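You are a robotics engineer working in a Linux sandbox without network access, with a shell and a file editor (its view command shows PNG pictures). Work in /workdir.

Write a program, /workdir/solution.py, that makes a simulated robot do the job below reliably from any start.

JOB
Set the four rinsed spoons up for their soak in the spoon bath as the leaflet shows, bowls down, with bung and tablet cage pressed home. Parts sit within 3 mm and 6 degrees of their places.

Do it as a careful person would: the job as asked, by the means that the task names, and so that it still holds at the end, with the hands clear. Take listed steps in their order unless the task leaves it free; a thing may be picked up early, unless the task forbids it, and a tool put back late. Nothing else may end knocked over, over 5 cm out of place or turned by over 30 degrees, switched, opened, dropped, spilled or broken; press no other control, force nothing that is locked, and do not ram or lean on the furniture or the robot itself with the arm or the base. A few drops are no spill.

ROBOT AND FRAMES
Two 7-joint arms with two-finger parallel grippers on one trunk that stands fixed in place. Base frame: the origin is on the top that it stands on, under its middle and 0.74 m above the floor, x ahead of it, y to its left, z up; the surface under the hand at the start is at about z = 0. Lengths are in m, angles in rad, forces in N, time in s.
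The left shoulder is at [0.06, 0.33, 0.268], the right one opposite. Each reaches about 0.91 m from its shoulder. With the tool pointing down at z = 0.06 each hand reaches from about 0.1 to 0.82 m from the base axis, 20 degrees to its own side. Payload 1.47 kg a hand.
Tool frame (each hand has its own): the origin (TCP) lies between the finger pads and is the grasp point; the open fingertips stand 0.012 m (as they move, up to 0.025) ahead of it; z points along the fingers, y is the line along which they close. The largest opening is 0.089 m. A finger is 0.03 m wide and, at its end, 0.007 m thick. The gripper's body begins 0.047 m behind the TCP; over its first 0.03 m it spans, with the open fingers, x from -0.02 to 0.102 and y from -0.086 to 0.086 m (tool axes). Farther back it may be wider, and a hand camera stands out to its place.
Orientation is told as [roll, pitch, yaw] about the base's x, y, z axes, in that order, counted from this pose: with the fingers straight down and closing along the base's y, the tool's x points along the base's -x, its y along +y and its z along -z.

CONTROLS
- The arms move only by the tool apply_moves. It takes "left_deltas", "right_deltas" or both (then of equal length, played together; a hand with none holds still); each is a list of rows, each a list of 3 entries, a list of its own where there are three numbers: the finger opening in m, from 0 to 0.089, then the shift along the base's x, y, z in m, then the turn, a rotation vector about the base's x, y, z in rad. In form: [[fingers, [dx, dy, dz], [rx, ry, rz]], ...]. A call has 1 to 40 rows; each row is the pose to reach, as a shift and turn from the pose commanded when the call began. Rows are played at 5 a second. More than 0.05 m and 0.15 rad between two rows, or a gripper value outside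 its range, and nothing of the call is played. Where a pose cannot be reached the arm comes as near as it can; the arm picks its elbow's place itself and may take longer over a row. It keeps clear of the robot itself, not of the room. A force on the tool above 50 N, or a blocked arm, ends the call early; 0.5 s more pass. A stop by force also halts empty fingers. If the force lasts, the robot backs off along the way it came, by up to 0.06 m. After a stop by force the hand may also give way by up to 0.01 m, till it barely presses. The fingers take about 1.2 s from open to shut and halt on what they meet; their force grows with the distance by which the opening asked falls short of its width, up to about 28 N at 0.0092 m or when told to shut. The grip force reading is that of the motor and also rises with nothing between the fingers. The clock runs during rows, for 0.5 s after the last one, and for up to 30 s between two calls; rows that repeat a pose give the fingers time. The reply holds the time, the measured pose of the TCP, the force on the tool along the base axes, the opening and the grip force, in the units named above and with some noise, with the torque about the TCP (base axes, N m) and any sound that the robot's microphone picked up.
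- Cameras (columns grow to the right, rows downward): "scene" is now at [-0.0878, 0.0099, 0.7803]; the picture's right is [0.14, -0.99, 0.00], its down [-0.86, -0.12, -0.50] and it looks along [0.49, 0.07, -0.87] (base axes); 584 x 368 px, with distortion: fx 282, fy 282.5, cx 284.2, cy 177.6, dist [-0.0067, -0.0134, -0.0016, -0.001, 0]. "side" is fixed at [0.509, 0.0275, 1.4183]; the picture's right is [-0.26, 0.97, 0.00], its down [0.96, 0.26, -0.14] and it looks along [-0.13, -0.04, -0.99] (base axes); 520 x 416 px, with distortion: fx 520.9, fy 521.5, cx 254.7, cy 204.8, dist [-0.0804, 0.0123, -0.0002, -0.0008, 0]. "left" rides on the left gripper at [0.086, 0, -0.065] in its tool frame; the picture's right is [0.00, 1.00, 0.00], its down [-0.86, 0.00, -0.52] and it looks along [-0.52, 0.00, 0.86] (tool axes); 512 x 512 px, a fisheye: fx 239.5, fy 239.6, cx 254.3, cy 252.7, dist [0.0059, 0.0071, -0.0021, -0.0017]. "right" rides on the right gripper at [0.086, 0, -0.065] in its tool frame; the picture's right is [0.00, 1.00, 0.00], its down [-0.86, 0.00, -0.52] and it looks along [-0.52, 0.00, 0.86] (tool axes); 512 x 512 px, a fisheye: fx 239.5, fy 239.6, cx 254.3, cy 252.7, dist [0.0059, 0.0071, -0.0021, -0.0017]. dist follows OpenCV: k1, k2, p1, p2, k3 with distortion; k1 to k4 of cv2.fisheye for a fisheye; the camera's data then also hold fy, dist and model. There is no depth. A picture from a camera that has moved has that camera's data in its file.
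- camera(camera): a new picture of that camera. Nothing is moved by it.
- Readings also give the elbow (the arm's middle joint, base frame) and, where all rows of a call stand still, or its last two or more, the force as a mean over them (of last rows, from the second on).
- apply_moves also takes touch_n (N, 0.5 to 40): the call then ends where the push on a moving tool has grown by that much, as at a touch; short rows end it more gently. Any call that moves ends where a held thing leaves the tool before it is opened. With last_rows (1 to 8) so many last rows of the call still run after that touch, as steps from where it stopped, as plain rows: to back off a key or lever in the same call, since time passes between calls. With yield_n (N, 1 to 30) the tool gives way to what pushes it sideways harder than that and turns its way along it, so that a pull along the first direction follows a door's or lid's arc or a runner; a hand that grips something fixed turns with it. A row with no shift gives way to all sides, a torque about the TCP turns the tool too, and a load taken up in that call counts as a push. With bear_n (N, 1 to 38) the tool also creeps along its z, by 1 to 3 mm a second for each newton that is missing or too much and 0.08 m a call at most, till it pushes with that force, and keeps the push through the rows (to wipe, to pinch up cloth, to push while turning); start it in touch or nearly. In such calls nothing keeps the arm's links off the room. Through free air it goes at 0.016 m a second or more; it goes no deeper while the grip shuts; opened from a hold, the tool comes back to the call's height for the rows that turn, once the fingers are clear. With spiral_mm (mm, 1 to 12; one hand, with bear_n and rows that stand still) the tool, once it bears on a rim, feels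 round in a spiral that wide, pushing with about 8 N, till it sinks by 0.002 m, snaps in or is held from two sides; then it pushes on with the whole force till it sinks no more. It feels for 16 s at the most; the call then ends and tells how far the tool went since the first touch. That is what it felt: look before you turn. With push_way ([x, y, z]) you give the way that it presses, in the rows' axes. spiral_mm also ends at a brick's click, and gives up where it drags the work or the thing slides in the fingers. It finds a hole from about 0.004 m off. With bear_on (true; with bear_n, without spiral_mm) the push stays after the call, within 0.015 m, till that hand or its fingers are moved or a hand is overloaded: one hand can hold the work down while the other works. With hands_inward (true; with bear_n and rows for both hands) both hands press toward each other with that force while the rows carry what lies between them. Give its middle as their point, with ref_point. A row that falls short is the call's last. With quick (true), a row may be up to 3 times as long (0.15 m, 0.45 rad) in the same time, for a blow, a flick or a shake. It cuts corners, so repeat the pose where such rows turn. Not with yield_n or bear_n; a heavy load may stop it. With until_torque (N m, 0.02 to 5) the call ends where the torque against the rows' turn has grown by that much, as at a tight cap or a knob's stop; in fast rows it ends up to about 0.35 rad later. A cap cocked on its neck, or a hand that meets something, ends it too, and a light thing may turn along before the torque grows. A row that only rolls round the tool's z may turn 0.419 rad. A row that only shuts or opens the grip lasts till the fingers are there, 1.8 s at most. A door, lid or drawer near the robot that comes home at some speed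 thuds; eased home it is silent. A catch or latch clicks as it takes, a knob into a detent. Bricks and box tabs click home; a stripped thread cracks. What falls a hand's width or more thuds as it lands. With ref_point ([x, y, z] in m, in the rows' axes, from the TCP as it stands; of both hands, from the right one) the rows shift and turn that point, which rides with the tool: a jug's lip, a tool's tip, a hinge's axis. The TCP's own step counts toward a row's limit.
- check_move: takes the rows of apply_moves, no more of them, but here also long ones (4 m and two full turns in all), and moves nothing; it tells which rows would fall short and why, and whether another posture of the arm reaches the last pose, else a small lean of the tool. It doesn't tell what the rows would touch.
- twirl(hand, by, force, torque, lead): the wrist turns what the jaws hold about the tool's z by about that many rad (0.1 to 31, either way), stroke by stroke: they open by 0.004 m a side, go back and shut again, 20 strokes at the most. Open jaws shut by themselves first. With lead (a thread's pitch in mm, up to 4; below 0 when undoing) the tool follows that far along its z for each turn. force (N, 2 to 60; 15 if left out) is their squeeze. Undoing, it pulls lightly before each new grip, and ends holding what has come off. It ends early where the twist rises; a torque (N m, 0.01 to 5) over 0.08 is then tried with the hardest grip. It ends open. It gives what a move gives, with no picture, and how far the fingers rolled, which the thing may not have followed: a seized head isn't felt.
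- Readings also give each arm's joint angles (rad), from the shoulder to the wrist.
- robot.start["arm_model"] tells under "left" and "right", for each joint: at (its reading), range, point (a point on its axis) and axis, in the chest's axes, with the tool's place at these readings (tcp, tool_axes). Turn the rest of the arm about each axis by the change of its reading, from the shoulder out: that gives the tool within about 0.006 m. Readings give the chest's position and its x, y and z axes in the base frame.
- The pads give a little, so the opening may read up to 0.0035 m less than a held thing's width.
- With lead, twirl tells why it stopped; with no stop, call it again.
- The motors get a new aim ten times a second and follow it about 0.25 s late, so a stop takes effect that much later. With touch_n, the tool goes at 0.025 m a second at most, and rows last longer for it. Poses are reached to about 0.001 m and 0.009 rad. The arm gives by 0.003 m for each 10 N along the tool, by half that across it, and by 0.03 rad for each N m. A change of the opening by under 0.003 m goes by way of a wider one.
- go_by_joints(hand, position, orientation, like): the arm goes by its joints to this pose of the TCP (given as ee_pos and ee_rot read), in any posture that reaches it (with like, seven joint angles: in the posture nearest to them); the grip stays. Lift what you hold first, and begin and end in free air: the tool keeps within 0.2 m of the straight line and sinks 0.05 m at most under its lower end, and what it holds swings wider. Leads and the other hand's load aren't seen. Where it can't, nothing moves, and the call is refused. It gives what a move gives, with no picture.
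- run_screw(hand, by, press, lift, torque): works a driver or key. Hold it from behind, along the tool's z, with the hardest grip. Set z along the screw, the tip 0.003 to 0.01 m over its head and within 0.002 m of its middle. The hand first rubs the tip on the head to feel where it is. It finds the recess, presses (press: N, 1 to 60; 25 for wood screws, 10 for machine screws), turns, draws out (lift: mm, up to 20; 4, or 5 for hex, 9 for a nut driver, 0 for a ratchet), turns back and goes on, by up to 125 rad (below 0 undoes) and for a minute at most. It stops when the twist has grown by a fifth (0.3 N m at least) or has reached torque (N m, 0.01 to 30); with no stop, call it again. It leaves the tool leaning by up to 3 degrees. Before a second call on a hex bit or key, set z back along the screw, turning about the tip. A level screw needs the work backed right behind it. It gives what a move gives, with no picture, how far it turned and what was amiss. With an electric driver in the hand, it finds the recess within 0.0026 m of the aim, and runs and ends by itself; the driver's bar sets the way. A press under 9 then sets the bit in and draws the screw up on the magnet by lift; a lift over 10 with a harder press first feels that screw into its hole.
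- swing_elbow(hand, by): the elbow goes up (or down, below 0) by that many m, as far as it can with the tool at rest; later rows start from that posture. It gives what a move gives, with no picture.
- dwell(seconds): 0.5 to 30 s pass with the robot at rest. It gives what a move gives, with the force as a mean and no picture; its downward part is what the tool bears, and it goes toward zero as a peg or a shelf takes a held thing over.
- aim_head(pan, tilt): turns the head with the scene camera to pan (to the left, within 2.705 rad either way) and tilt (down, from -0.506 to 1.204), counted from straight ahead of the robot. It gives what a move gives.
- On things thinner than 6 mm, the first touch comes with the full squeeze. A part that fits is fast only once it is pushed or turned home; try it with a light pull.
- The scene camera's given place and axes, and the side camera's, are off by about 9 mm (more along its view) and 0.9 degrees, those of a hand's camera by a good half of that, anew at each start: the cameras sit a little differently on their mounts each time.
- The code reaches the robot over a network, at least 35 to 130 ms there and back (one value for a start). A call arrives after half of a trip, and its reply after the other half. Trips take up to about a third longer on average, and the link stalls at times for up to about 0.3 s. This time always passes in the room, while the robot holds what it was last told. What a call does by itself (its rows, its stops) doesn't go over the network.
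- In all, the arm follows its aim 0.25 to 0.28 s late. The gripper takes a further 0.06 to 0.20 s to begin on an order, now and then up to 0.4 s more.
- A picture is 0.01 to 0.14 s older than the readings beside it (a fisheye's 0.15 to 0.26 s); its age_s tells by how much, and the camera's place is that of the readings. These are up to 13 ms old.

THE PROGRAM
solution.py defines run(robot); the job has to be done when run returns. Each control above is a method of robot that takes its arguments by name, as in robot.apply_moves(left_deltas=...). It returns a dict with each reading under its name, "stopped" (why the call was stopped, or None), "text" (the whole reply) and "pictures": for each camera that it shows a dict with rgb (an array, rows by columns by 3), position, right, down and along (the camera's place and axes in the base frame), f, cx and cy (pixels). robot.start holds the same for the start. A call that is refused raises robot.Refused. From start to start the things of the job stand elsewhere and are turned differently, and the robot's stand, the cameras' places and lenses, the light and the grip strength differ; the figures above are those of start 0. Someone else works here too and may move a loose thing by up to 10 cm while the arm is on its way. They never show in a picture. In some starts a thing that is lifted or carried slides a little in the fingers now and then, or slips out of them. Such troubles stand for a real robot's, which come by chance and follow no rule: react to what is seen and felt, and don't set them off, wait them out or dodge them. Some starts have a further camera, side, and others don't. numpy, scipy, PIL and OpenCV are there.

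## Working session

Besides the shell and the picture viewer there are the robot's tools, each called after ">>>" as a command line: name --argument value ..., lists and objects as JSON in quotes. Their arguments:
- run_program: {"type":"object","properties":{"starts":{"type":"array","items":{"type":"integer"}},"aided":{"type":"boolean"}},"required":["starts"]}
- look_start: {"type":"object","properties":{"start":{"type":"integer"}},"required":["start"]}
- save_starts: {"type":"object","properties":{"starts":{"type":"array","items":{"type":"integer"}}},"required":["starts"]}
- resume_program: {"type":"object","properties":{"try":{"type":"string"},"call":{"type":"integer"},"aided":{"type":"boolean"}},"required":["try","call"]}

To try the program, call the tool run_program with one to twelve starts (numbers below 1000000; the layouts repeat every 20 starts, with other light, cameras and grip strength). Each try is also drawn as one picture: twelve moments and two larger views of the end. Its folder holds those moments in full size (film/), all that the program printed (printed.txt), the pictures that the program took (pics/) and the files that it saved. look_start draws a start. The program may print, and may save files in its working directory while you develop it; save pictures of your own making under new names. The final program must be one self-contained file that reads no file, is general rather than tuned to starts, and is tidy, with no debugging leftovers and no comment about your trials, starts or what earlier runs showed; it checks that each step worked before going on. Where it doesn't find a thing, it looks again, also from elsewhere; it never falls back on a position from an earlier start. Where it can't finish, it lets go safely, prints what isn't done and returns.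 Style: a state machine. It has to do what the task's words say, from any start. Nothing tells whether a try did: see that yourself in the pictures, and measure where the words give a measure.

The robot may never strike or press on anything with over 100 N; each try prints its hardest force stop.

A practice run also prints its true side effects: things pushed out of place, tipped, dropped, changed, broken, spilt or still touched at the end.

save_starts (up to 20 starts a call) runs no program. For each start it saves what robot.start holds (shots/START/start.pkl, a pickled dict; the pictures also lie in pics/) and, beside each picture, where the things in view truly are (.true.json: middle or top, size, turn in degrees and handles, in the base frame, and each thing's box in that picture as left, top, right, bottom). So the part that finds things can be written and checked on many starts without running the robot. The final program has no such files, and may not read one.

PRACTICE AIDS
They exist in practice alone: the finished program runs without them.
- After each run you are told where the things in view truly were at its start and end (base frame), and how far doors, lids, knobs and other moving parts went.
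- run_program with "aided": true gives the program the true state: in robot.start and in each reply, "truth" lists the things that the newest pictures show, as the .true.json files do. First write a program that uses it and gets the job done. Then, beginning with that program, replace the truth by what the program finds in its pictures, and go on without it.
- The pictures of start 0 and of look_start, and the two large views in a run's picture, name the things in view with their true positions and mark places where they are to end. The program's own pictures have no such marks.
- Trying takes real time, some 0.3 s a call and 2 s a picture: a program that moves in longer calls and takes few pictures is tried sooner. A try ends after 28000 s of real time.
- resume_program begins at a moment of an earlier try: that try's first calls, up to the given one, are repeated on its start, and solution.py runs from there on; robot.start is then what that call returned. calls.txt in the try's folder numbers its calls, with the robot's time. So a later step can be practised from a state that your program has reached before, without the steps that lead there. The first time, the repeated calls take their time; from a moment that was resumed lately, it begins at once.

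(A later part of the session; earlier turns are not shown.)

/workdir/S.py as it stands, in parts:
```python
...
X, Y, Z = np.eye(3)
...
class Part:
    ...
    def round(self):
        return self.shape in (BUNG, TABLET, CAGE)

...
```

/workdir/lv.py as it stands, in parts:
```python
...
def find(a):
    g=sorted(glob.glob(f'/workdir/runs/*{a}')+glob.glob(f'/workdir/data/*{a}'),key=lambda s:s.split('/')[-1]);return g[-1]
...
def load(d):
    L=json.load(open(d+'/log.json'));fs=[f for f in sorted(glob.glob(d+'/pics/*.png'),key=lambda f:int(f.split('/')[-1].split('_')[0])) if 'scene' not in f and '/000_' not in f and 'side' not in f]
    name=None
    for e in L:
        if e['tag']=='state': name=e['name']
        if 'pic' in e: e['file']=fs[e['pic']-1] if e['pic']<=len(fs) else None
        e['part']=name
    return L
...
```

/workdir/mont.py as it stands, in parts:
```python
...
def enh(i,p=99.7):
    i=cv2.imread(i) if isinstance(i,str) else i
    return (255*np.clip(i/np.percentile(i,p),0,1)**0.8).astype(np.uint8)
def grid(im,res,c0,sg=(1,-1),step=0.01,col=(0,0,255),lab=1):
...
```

View /workdir/pics/a.png

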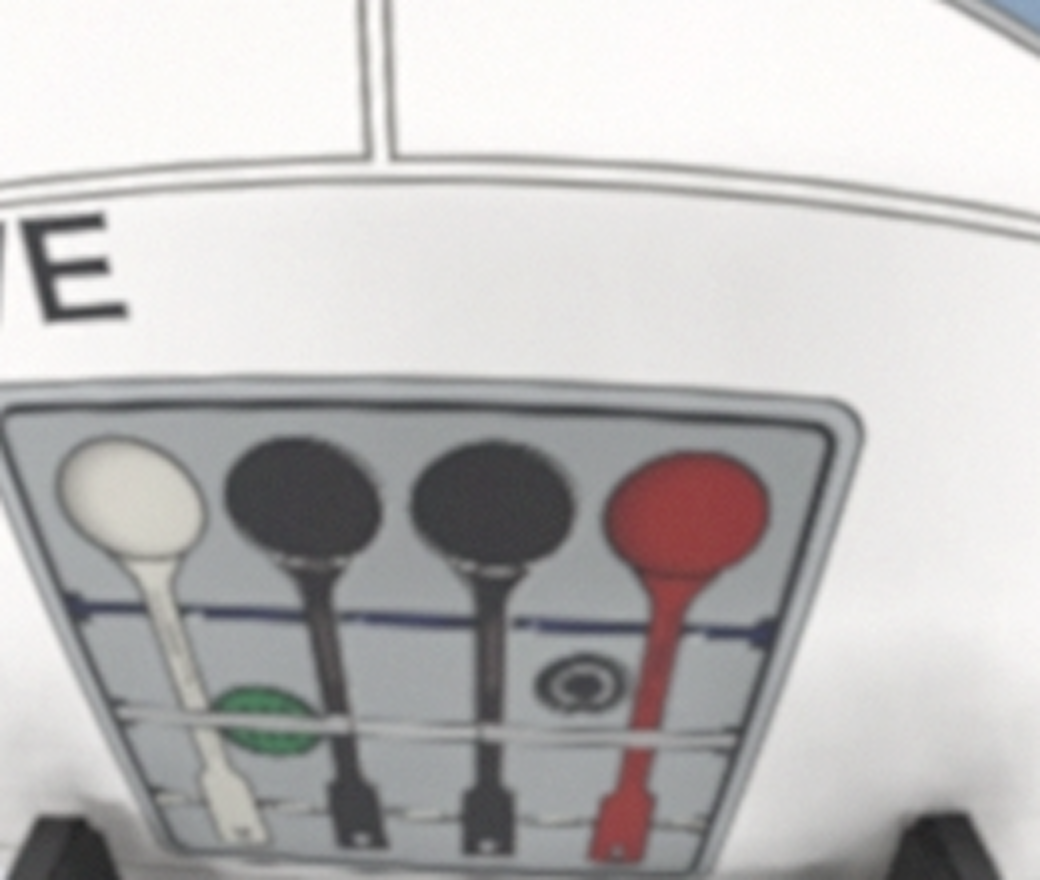

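```bash
cd /workdir && cat > tmp_b.py <<'E'
import cv2,numpy as np,json,glob
from mont import *
def cam(f):
    c=json.load(open(f[:-4]+'.json'));return c
def proj(c,P):
    R=np.array([c['right'],c['down'],c['along']]);p=(P-c['position'])@R.T;r=np.hypot(p[...,0],p[...,1]);a=np.arctan2(r,p[...,2])
    s=a*np.polyval([*c['dist'][::-1],1],a*a)/r;return np.stack([c['f']*s*p[...,0]+c['cx'],c['fy']*s*p[...,1]+c['cy']],-1).astype(np.float32)
fs=[f for f in sorted(glob.glob('data/024_start0/pics/*right.png')) if '000_' not in f]
f=fs[4];c=cam(f)
# rough plane through the drawing, then corners by hand
def ray(c,px):
    u=(np.array(px,float)-[c['cx'],c['cy']])/[c['f'],c['fy']];t=np.linalg.norm(u);a=t
    for _ in range(5): a=t/np.polyval([*c['dist'][::-1],1],a*a)
    return np.r_[u/t*np.sin(a),np.cos(a)]@np.array([c['right'],c['down'],c['along']])
cor=[(-25,385),(875,402),(712,890),(165,866)]
D=[ray(c,(130+x/4-.375,100+y/4-.375)) for x,y in cor]
fw=np.mean(D,0);fw/=np.linalg.norm(fw);a=np.cross(fw,[0,0,1]);a/=np.linalg.norm(a);b=np.cross(fw,a)
uv=np.float32([[d@a/(d@fw),d@b/(d@fw)] for d in D]);H=cv2.getPerspectiveTransform(np.float32([[-109.7,111.7],[109.7,111.7],[109.7,-111.7],[-109.7,-111.7]]),uv)
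G=np.dstack(np.meshgrid(np.arange(-130,130,.25),np.arange(130,-130,-.25))).astype(np.float32)
q=cv2.perspectiveTransform(G,H);rays=fw+q[...,:1]*a+q[...,1:]*b
n=np.array([-np.cos(.26),0,np.sin(.26)]);p0=np.array([0.638,-.06,0.0])
P=c['position']+rays*(((p0-c['position'])@n)/(rays@n))[...,None]
ref=None;acc=[]
for f in [fs[4]]+fs[:4]+fs[5:]:
    im=cv2.remap(cv2.imread(f).astype(np.float32),proj(cam(f),P),None,cv2.INTER_CUBIC)
    g=cv2.resize(im.mean(2),None,fx=.25,fy=.25,interpolation=cv2.INTER_AREA)
    if ref is None: ref=g;acc.append(im);continue
    W=np.eye(3,dtype=np.float32);s,_=cv2.phaseCorrelate(ref,g);W[:2,2]=s
    try: cc,W=cv2.findTransformECC(ref,g,W,cv2.MOTION_HOMOGRAPHY,(3,200,1e-6),None,5)
    except Exception as e: print('fail');continue
    print(cc);S=np.array([[4,0,1.5],[0,4,1.5],[0,0,1.]])
    if cc>.93: acc.append(cv2.warpPerspective(im,S@W@np.linalg.inv(S),im.shape[1::-1],flags=cv2.INTER_CUBIC|cv2.WARP_INVERSE_MAP))
im=np.mean(acc,0);np.save('pics/leaf.npy',im);cv2.imwrite('pics/a.png',grid(enh(im),.00025,(0,0),step=.02))
E
python3 tmp_b.py
```

```text
0.94040345585699
0.969659754812834
0.9618429968090744
0.958940573576788
0.5129169480883771
```

View /workdir/pics/a.png

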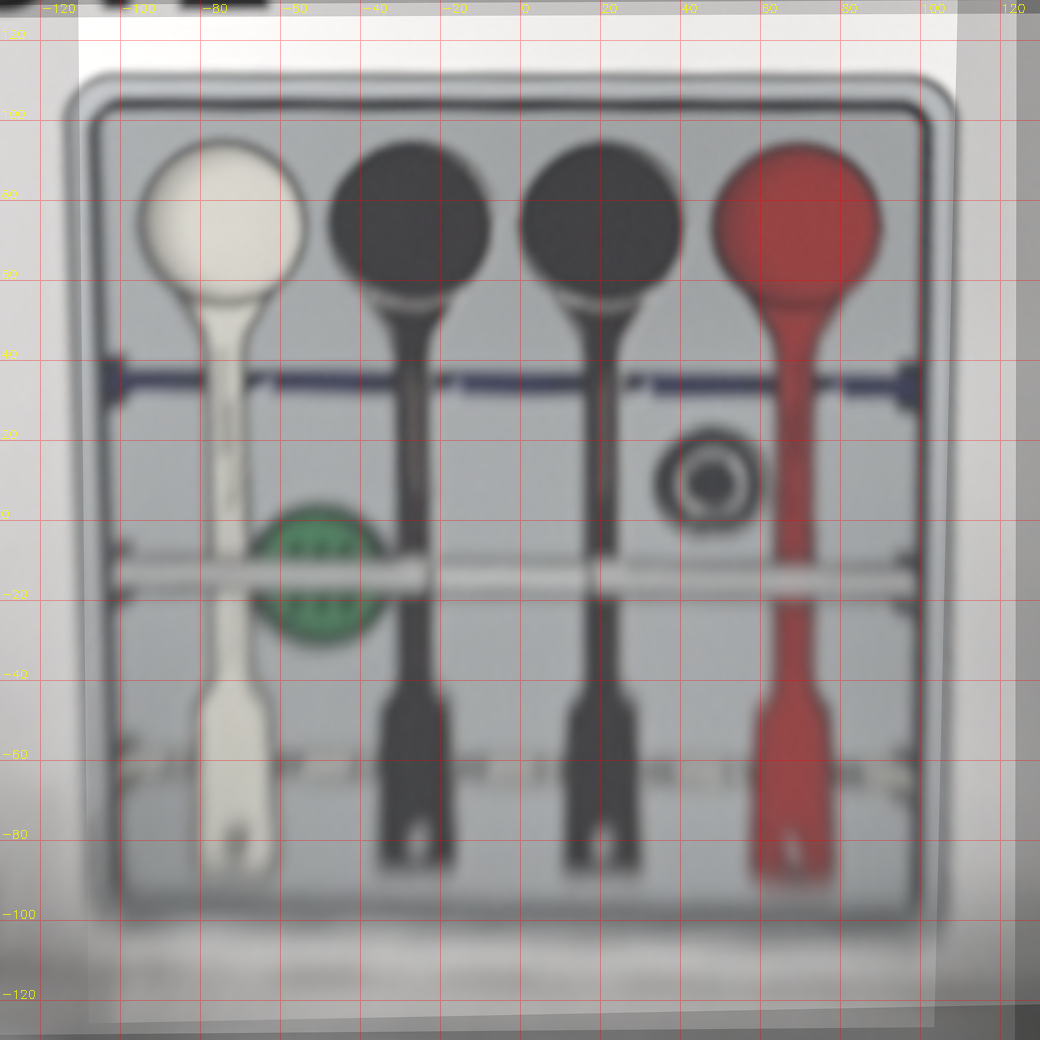

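```bash
cd /workdir && python3 - <<'E'
import numpy as np,cv2
from scipy.optimize import least_squares
im=np.load('pics/leaf.npy').mean(2);Y=130-np.arange(im.shape[0])*.25
def col(x,w=2): c=int((x+130)*4);return cv2.GaussianBlur(im[:,c-int(w*4):c+int(w*4)].mean(1)[:,None],(0,0),1.5)[:,0]
def ext(p,lo,hi,sg): 
    k=np.flatnonzero((Y>lo)&(Y<hi));return Y[k[np.argmax(sg*p[k])]]
def edge(p,lo,hi): return ext(np.abs(np.gradient(p)),lo,hi,1)
for xs,gap in((-26,(-38,-12)),(21,(8,35)),(68.5,(56,83))):
    top=np.mean([ext(col(x),100,108,-1) for x in gap]);out=np.mean([ext(col(x),108,114,-1) for x in gap])
    blue=np.mean([ext(col(x),30,38,-1) for x in (xs-18,xs+18)])
    bar=np.mean([(ext(col(x),-13,-7,-1)+ext(col(x),-22,-16,-1))/2 for x in ((-12,) if xs<0 else (8,35) if xs<30 else (56,83))])
    bot=np.mean([edge(col(x),-98,-92) for x in gap]);topi=np.mean([edge(col(x),99,103.8) for x in gap])
    b=edge(col(xs),91,98);h=np.mean([edge(col(xs+d,1),-93,-85) for d in(-5,5)])
    print(xs,'outer',out,'inner',top,topi,'blue',blue,'bar',bar,'bottom edge',bot,'bowl',b,'handle',h,'gaps',topi-b,(h-bot)/0.92)
E
```

```text
-26 outer 110.5 inner 103.75 102.25 blue 34.375 bar -14.375 bottom edge -94.125 bowl 94.75 handle -87.0 gaps 7.5 7.744565217391304
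21 outer 110.5 inner 103.75 102.375 blue 34.0 bar -14.75 bottom edge -94.625 bowl 94.75 handle -87.375 gaps 7.625 7.880434782608695
68.5 outer 110.375 inner 103.625 102.25 blue 33.75 bar -15.375 bottom edge -96.0 bowl 94.75 handle -90.25 gaps 7.5 6.25
```

```bash
cd /workdir && python3 lv.py 022_start31 440 462 | grep -v check | cut -c1-200;echo ...;  python3 lv.py 022_start31 496 540 | grep -v "check" | cut -c1-200 | head -50; grep -n -i "force\|block" runs/022_start31/calls.txt | head -5
```

```text
441 pic 82 r
   refine weight bar [242.3 339.5   0.1] y10.7 t0.1 0.57
441 == grip weight bar [242.3 339.5   0.1] y10.7 t0.1
442 apply r t570 [241.8 339.9  84.2] [0.0, -0.0, -2.96] w25.5 [-0.4  0.5 -0.5]
443 apply r t572 [258.3 324.2  64.1] [0.04, -0.02, -3.0] w25.5 [0.5 0.3 0.9] {'touch_n': 4} stopped in row 2 (right hand):
443 == withdraw weight bar 
444 apply r t574 [261.2 326.2 140.7] [0.04, -0.02, -3.0] w25.5 [-0.4 -0.3 -0.4]
444 == find weight bar [242.3 339.5   0.1] y10.7 t0.1
447 apply r t576 [260.8 326.9 144.8] [0.04, -0.02, -3.0] w88.4 [0.  1.2 0.5]
448 apply r t581 [275.  297.2 143.8] [0.0, 0.43, -0.67] w88.4 [-0.5  0.4  0.5]
449 apply r t582 [273.9 296.7 145.2] [0.0, 0.45, -0.58] w88.4 [-0.7 -0.5  0.2]
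451 pic 83 r
452 apply r t584 [327.  266.9 145.9] [0.0, 0.46, -0.58] w88.4 [-0.3 -0.5 -0.5]
454 pic 84 r
455 apply r t587 [327.8 327.9 145.5] [0.0, 0.46, -0.58] w88.4 [-0.3 -0.1  0.3]
457 pic 85 r
   sight weight bar | 0.60 [245.4 337.9  -2.5] y10.6 t0.3 | 0.33 [245.2 338.   -3.8] y10.7 t3.2 | 0.25 [285.7 345.   -0.9] y10.7 t0.1
...
   plan right [245.6 336.8  39. ] [ 0.  0. 39.] gap 7
503 refused it found no way there; nothing moved
503 == choose weight bar [245.6 336.8   0. ] y10.8 t0.0
503 == reach weight bar [245.6 336.8   0. ] y10.8 t0.0
   plan left [250.5 337.7  38.5] [ 5.  -0.  38.5] gap 5
508 apply l t656 [285.1 343.8 219.7] [-0.01, -0.2, -2.95] w26.4 [-0.3 -0.2 -0.3]
509 apply l t657 [272.  341.9 146.2] [-0.01, -0.2, -2.95] w26.4 [ 0.   0.1 -0.1]
511 pic 89 l
   refine weight bar [244.8 336.1  -0.2] y10.7 t0.0 0.38
512 apply l t662 [258.5 338.2  86.4] [-0.01, -0.2, -2.95] w26.4 [-0.6 -0.6 -0.2] {'touch_n': 5}
514 pic 90 l
   refine weight bar [244.6 337.3  -0.4] y10.8 t0.1 0.48
514 == grip weight bar [244.6 337.3  -0.4] y10.8 t0.1
515 apply l t664 [258.6 339.1  81.8] [-0.01, -0.2, -2.95] w26.4 [-0.8  0.7 -0.1]
516 apply l t667 [251.8 339.6  41.6] [-0.0, -0.2, -2.95] w26.4 [0.  0.5 0.7] {'touch_n': 4} stopped in row 12 (left hand):
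516 == withdraw weight bar 
517 apply l t669 [273.  341.4 137.9] [-0.01, -0.2, -2.95] w26.4 [-1.2 -0.5 -0.6]
517 == find weight bar [244.6 337.3  -0.4] y10.8 t0.1
518 apply l t671 [292.6 343.4 282.2] [-0.01, -0.2, -2.95] w26.4 [-0.7  0.5 -0.1]
519 go_by l t673 [299.8 500.7 359.5] [0.0, 0.0, 1.9] w26.4 [-0.2  0.1 -0.3]
522 apply r t678 [305.7 272.2 217.7] [0.0, 0.45, -0.59] w88.3 [-0.2  0.4  0.3]
523 apply r t680 [278.6 293.8 145.4] [-0.0, 0.45, -0.59] w88.3 [-0.3 -0.8 -0.3]
525 pic 91 r
526 apply r t682 [331.2 264.8 146.1] [0.0, 0.45, -0.58] w88.3 [ 0.1 -0.7  0. ]
528 pic 92 r
529 apply r t684 [327.6 327.2 145.6] [-0.0, 0.45, -0.58] w88.3 [ 0.2 -0.1 -0.3]
531 pic 93 r
   sight weight bar | 0.50 [245.9 338.   -2.9] y10.8 t0.3 | 0.44 [245.9 337.4  -2.4] y-169.2 t1.7 | 0.28 [283.5 344.2   0.3] y10.8 t0.0
539 apply r t707 [363.2 302.8 244.2] [0.01, 0.45, -0.58] w88.3 [-0.5 -0.2  0.3] right hand out of reach, approached as far as the arm can: row 4 (row 4: the arm is stretc
540 go_by r t711 [310.1 284.  280. ] [0.0, -0.0, 2.44] w88.3 [0.5 0.6 0.1]
```

```bash
cd /workdir && python3 - <<'E'
from lv import *
L=load(find('022_start31'))
for e in L:
    if e['tag']=='call' and e['n'] in(439,442,443,516): print(e['n'],e['stop'],e['text'],e['q'],e['T'])
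    if e['tag']=='check' and 426<e['n']<440: print(e['n'],e['text'][:200].replace('\n',' '))
E
ls runs/022_start31/film; python3 -c "
from lv import *
L=load(find('022_start31'));cv2.imwrite('pics/a.png',np.hstack([cv2.imread(e['file']) for e in L if e.get('pic') in(82,90)]))"
```

```text
428 every row is in reach
429 every row is in reach
430 every row is in reach
431 every row is in reach
439 None [] [-1.407, -1.203, 2.117, 0.918, 0.942, 1.408, 0.787] [0.0, 0.0, 0.0]
442 None [] [-1.407, -1.208, 2.119, 0.923, 0.946, 1.401, 0.785] [0.04, 0.04, -0.03]
443 stopped in row 2 (right hand): the force on the tool passed its limit at 50 N (the readings are from after the stop); the commanded pose is now the measured one ['stops so far: 1, the hardest at 50 N'] [-1.578, -1.082, 2.55, 0.965, 0.545, 1.276, 0.916] [-0.05, -0.14, 0.0]
516 stopped in row 12 (left hand): the force on the tool changed by as much as was asked; the commanded pose now lies on the row's line, as far along as the tool got ['stops so far: 1, the hardest at 50 N'] [-0.695, -0.531, 0.794, 3.012, 0.562, 0.819, -0.271] [-0.01, 0.01, -0.01]
00_0s.png
01_24s.png
02_60s.png
03_87s.png
04_151s.png
05_189s.png
06_261s.png
07_324s.png
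08_449s.png
09_559s.png
10_753s.png
11_826s.png
```

View /workdir/pics/a.png

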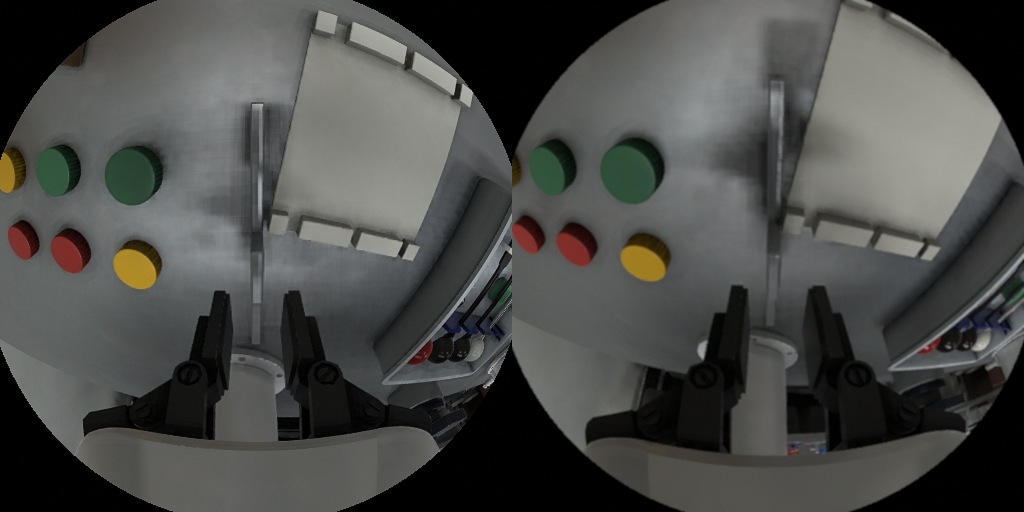

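```bash
cd /workdir && cat > t_q.py <<'E'
from lv import *
import glob
rows=[]
for d in sorted(glob.glob('data/02[0-2]_*')+glob.glob('data/018_*')+[g for a in sys.argv[1:] for g in glob.glob('data/'+a+'_*')]):
    L=load(d);st=None;seen=set();prev={}
    for e in L:
        if e['tag']=='state': st=e['state']
        if e['tag']=='call' and st not in('offer','take_over'):
            q=np.array(e['q']);p=np.array(e['pos']);s=e['side'];o=1 if s=='left' else -1
            if p[2]<0.16: rows.append((d[5:],e['n'],st,s[0],-o*p[1],p[0],p[2],q[2]*o,q[3],q[1]))
A=np.array([r[4:] for r in rows]);print(len(A),np.percentile(np.abs(A[:,3]),[50,90,99,99.9]))
last=None
for r in rows:
    if abs(r[7])>1.35 and (r[0],r[1]//40)!=last: last=(r[0],r[1]//40);print(*r[:4],np.round(r[4:],2).tolist())
E
python3 t_q.py | cut -c1-110 | tail -60
```

```text
022_start38 760 find r [0.06, 0.31, 0.11, -1.58, 2.17, -1.02]
022_start38 800 put_back l [0.24, 0.44, 0.14, 2.14, 0.95, -1.09]
022_start38 857 find l [0.16, 0.35, 0.14, 1.77, 2.1, -0.82]
022_start38 883 find l [0.16, 0.48, 0.14, 1.75, 1.25, -1.18]
022_start38 1017 reach r [-0.11, 0.38, 0.08, -1.58, 2.47, -0.66]
022_start38 1071 insert l [-0.07, 0.2, 0.05, 1.45, 2.74, -1.64]
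022_start38 1102 reach l [-0.01, 0.42, 0.15, 1.46, 2.02, -1.15]
022_start38 1125 find r [-0.02, 0.38, 0.15, -1.39, 2.52, -0.98]
022_start38 1249 grip l [-0.01, 0.24, 0.12, 1.37, 2.48, -0.88]
022_start38 1283 find l [0.02, 0.44, 0.15, 1.65, 1.88, -0.96]
022_start38 1425 find l [0.17, 0.36, 0.14, 1.8, 2.05, -0.82]
022_start38 1442 find l [0.29, 0.37, 0.14, 2.2, 0.87, -1.09]
022_start38 1494 grip r [-0.26, 0.39, 0.02, -1.86, 2.71, -0.13]
022_start38 1625 find r [-0.24, 0.49, 0.14, -1.46, 2.21, -0.93]
022_start38 1741 reach r [-0.02, 0.34, 0.15, -1.43, 2.31, -0.5]
022_start38 1762 feel r [0.01, 0.24, 0.11, -1.48, 2.41, -0.57]
022_start40 196 insert l [-0.07, 0.28, 0.04, 1.56, 2.7, -0.19]
022_start40 291 grip r [-0.21, 0.35, 0.05, -1.42, 2.74, -0.56]
022_start40 322 grip r [-0.15, 0.35, 0.05, -1.53, 2.66, -0.52]
022_start40 360 carry r [-0.0, 0.28, 0.11, -1.48, 2.42, -0.63]
022_start40 400 insert r [-0.05, 0.27, 0.05, -1.59, 2.62, -0.49]
022_start40 571 grip l [-0.02, 0.27, 0.07, 1.54, 2.56, -0.47]
022_start40 625 grip l [-0.03, 0.27, 0.12, 1.35, 2.48, -1.08]
022_start40 654 find r [-0.11, 0.4, 0.14, -1.38, 2.33, -0.87]
022_start41 123 align r [-0.03, 0.27, 0.07, -1.43, 2.59, -0.31]
022_start41 176 reach r [-0.08, 0.49, 0.14, -1.66, 2.01, -0.85]
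022_start41 215 reach l [-0.13, 0.34, 0.09, 1.38, 2.6, -0.87]
022_start41 256 grip l [-0.17, 0.33, 0.04, 1.45, 2.74, -0.46]
022_start41 328 grip r [-0.2, 0.34, 0.05, -1.4, 2.75, -0.48]
022_start41 373 insert r [-0.03, 0.24, 0.05, -1.41, 2.66, -0.17]
022_start41 446 carry l [0.06, 0.23, 0.12, 1.54, 2.29, -0.69]
022_start41 482 inspect l [0.01, 0.34, 0.16, 1.52, 2.22, -0.55]
022_start41 524 feel r [-0.06, 0.22, 0.08, -1.37, 2.68, -1.41]
022_start42 107 reach r [-0.08, 0.49, 0.15, -1.65, 2.0, -0.84]
022_start42 166 find r [0.32, 0.4, 0.15, -2.08, 1.39, -1.01]
022_start42 362 grip r [-0.16, 0.35, 0.05, -1.53, 2.64, -0.72]
022_start46 190 find r [0.25, 0.4, 0.14, -2.04, 1.67, -0.89]
022_start46 201 find r [0.16, 0.46, 0.15, -1.77, 1.32, -1.14]
022_start48 110 reach r [-0.14, 0.41, 0.08, -1.65, 2.47, -0.26]
022_start48 127 insert r [-0.03, 0.24, 0.05, -1.53, 2.67, -0.1]
022_start48 267 feel l [0.01, 0.16, 0.09, 1.38, 2.52, -0.3]
022_start48 297 carry r [0.08, 0.21, 0.11, -1.63, 2.26, -0.7]
022_start48 328 carry r [0.04, 0.22, 0.11, -1.51, 2.4, -0.59]
022_start48 363 align r [-0.01, 0.24, 0.09, -1.37, 2.56, -0.39]
022_start48 445 feel l [-0.01, 0.2, 0.09, 1.37, 2.54, -0.44]
022_start49 157 reach r [-0.04, 0.41, 0.15, -1.66, 2.21, -0.43]
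022_start49 160 reach r [-0.04, 0.41, 0.09, -1.9, 2.24, -0.51]
022_start49 354 carry r [0.07, 0.21, 0.11, -1.56, 2.28, -0.82]
022_start49 360 insert r [0.07, 0.21, 0.08, -1.65, 2.29, -0.84]
022_start49 425 insert r [-0.02, 0.2, 0.05, -1.48, 2.67, -0.47]
022_start55 120 carry r [-0.04, 0.37, 0.12, -1.59, 2.34, -0.39]
022_start55 187 carry l [0.04, 0.27, 0.11, 1.55, 2.35, 0.47]
022_start55 314 carry r [-0.0, 0.25, 0.11, -1.35, 2.5, -0.48]
022_start55 320 insert r [-0.0, 0.25, 0.08, -1.51, 2.52, -0.43]
022_start55 378 carry r [-0.03, 0.34, 0.11, -1.4, 2.43, -0.08]
022_start55 419 release r [-0.04, 0.39, 0.14, -1.48, 2.31, -0.01]
022_start55 459 find r [0.15, 0.26, 0.15, -1.59, 2.29, -0.85]
022_start55 483 find r [0.22, 0.25, 0.11, -2.24, 1.68, -0.73]
022_start55 521 align l [0.05, 0.31, 0.1, 1.74, 2.21, -0.65]
022_start55 560 insert l [0.05, 0.31, 0.08, 1.83, 2.23, -0.66]
```

```bash
cd /workdir && python3 - <<'E'
from lv import *
L=load(find('022_start33'));print([(e['n'],e['heard']) for e in L if e['tag']=='call' and e['heard'] and 'thud' in str(e['heard'])])
E
python3 lv.py 022_start33 500 545 | grep -v check | cut -c1-180 | tail -32; echo ...; python3 lv.py 022_start33 960 990 | grep -v check | cut -c1-180
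```

```text
[(611, 'thud, thud'), (980, 'thud'), (1633, 'thud')]
518 apply r t733 [255.3 -85.2 145.1] [0.0, 0.45, -2.15] w89.0 [-0.9  0.  -0.1]
520 pic 96 r
521 apply r t737 [255.8 -25.3 145. ] [-0.0, 0.45, -2.15] w89.0 [ 0.9 -0.3  0.4]
523 pic 97 r
   bath True [281.2  10.9  -0.1] y-87.1 t0.1
   refine white spoon [276.5  81.7  25.3] y3.2 t0.1 0.74
   refine first brown spoon [279.2  35.   24.2] y2.6 t0.1 0.62
523 == choose second brown spoon [285.7 -25.7  32.9] y26.9 t153.4
523 == reach second brown spoon [285.7 -25.7  32.9] y26.9 t153.4
524 apply r t743 [223.8 -72.2 281.8] [0.0, 0.45, -2.15] w89.0 [0.1 0.8 1. ]
525 go_by r t746 [ 300.3 -500.3  361.3] [0.0, 0.0, -1.9] w89.0 [0.3 0.  0.9]
   plan left [261.3 -39.5  46.1] [-28.3   6.8 -10.8] gap 6
529 apply l t750 [260.5 -40.4 218.3] [0.01, 0.0, 0.47] w28.0 [-0.4 -0.6  0.6]
530 apply l t751 [261.  -40.1 155.7] [0.0, -0.0, 0.47] w28.0 [0.5 0.2 0.2]
532 pic 98 l
   refine second brown spoon [285.6 -25.   33.4] y26.9 t144.1 0.56
533 apply l t755 [261.2 -39.6  95.8] [-0.0, 0.0, 0.47] w28.0 [ 0.2 -1.   0. ] {'touch_n': 5}
535 pic 99 l
   refine second brown spoon [285.8 -25.1  33.2] y27.0 t148.0 0.54
535 == grip second brown spoon [285.8 -25.1  33.2] y27.0 t148.0
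536 apply l t758 [261.8 -39.9  90.6] [-0.0, 0.0, 0.47] w28.0 [ 0.9 -0.2  0.8]
537 apply l t761 [262.1 -38.8  45.6] [-0.0, 0.0, 0.47] w28.0 [ 0.4 -0.4  0.4] {'touch_n': 4}
538 apply l t762 [262.1 -38.7  45.6] [-0.0, 0.0, 0.47] w9.4 [0.7 0.3 0.5]
539 apply l t763 [262.1 -38.8  45.6] [-0.0, 0.0, 0.47] w9.4 [0.  0.  0.1]
539 == offer second brown spoon 
540 apply l t765 [261.9 -39.7 121.1] [-0.0, 0.0, 0.47] w9.4 [ 0.  -0.1  0.3]
540 == put_back second brown spoon 
541 apply l t766 [261.8 -39.4 120.9] [-0.0, 0.0, 0.47] w9.4 [ 0.1 -0.4  0.2]
544 apply l t772 [ 539.9 -180.9  122.4] [0.0, -0.02, 3.14] w2.8 [-0.9  0.4 -0.5]
545 apply l t773 [ 539.9 -179.7  118.3] [0.0, -0.02, -3.14] w2.8 [-0.2 -0.3 -0.7]
545 == dropped second brown spoon 
545 == find second brown spoon [ 512.3 -181.3  106.6] y-179.8 t148.2
...
960 apply l t1494 [332.5 225.  376.3] [-0.75, 0.74, 1.01] w27.5 [-0.4  0.  -0.3]
961 go_by l t1497 [299.8 500.3 359.3] [-0.0, 0.0, 1.9] w27.5 [0.1 0.3 0.7]
963 apply r t1502 [ 380.  -239.4  341.8] [0.0, -0.0, -2.87] w9.4 [-0.3  1.5 -0.2]
963 == carry second brown spoon 
964 apply r t1503 [ 380.1 -240.5  341.5] [0.0, -0.0, -2.87] w9.4 [-0.4 -0.8 -1.1]
967 apply r t1506 [381.4  -6.9 342. ] [0.01, -0.55, -3.1] w9.4 [ 0.4 -0.8 -0.7]
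968 apply r t1509 [307.8  -9.9 106.1] [0.01, -0.55, -3.1] w9.4 [-0.8 -0.2 -0.2]
968 == align second brown spoon 
970 pic 169 r
   bath True [281.4  11.1  -0.2] y-87.3 t0.1
971 apply r t1511 [307.3 -11.2  87.8] [-0.0, -0.55, -3.09] w9.4 [-0.4 -0.4 -0.2]
973 pic 170 r
   bath False [281.4  11.1  -0.2] y-87.3 t0.1
973 == put_back second brown spoon 
974 apply r t1514 [307.  -11.4 106.9] [-0.0, -0.55, -3.09] w9.4 [-0.9  0.3 -0.2]
977 apply r t1518 [380.6  -7.1 357.6] [-0.0, -0.55, -3.09] w9.4 [-0.8 -0.2 -0.6]
978 apply r t1522 [ 460.  -152.1  356.9] [-0.0, -0.45, -1.57] w9.4 [-0.8  0.   0.3]
979 apply r t1524 [ 459.4 -211.1  116.4] [-0.0, -0.45, -1.57] w9.4 [ 0.1 -0.7  0.3]
980 apply r t1526 [ 459.3 -209.9   82.5] [-0.0, -0.45, -1.57] w0.0 [-0.4  0.   0.8] {'touch_n': 4} stopped in row 6 (right hand): thud
981 apply r t1528 [ 459.3 -209.9   82.4] [-0.0, -0.45, -1.57] w26.8 [-0.3  0.5 -0.2]
982 apply r t1530 [ 460.3 -181.9  140.5] [-0.0, -0.45, -1.57] w26.8 [ 0.  -0.3 -0.5]
982 == find second brown spoon [ 459.2 -233.6   58.2] y89.8 t5.7
983 apply r t1532 [ 460.4 -124.   281.6] [0.0, -0.45, -1.57] w26.8 [ 0.6 -0.7 -0.3]
984 go_by r t1535 [ 300.1 -499.8  361.6] [0.0, 0.0, -1.9] w26.8 [-0.6  0.4  0.3]
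987 apply l t1539 [ 356.7 -138.3  219.4] [0.0, 0.44, 2.19] w88.3 [ 0.1 -0.6  0.4]
988 apply l t1541 [ 379.  -169.   143.1] [-0.0, 0.45, 2.18] w88.3 [-0.7 -0.8 -1.2]
990 pic 171 l
```

```bash
cd /workdir; ls; wc -l src/*; cat build.sh
```

```text
K.py
S.py
T.py
U.py
W.py
ba.py
build.sh
cal.pkl
dat.py
data
detail.py
ed.py
fake.py
fit0.py
fs.py
geo.py
lib0.py
lv.py
mont.py
old4
old5
pics
q.py
runs
seq.py
shots
showlog.py
solution.py
src
start0
t_bar.py
t_cage.py
t_cal.py
t_cal2.py
t_clut.py
t_clut2.py
t_col.py
t_dome.py
t_err.py
t_fall.py
t_fall2.py
t_feel.py
t_fit.py
t_hand.py
t_home.py
t_ik.py
t_q.py
t_rack.py
t_rel.py
t_rel2.py
t_rel3.py
t_search.py
t_shape.py
t_show.py
t_st.py
tmp_a.py
tmp_b.py
tmp_e.py
  174 src/a_geometry.py
  140 src/b_vision.py
  183 src/c_search.py
  186 src/d_arm.py
   83 src/dbg.py
  141 src/e_parts.py
  203 src/f_plan.py
  174 src/g_table.py
  450 src/h_job.py
 1734 total
#!/bin/bash
cd /workdir
if [ "$1" = final ]; then cat src/[a-z]_*.py > solution.py; else cat src/[a-z]_*.py src/dbg.py > solution.py; echo "$1" >> solution.py; fi
python3 -c "import solution" && wc -l solution.py
```

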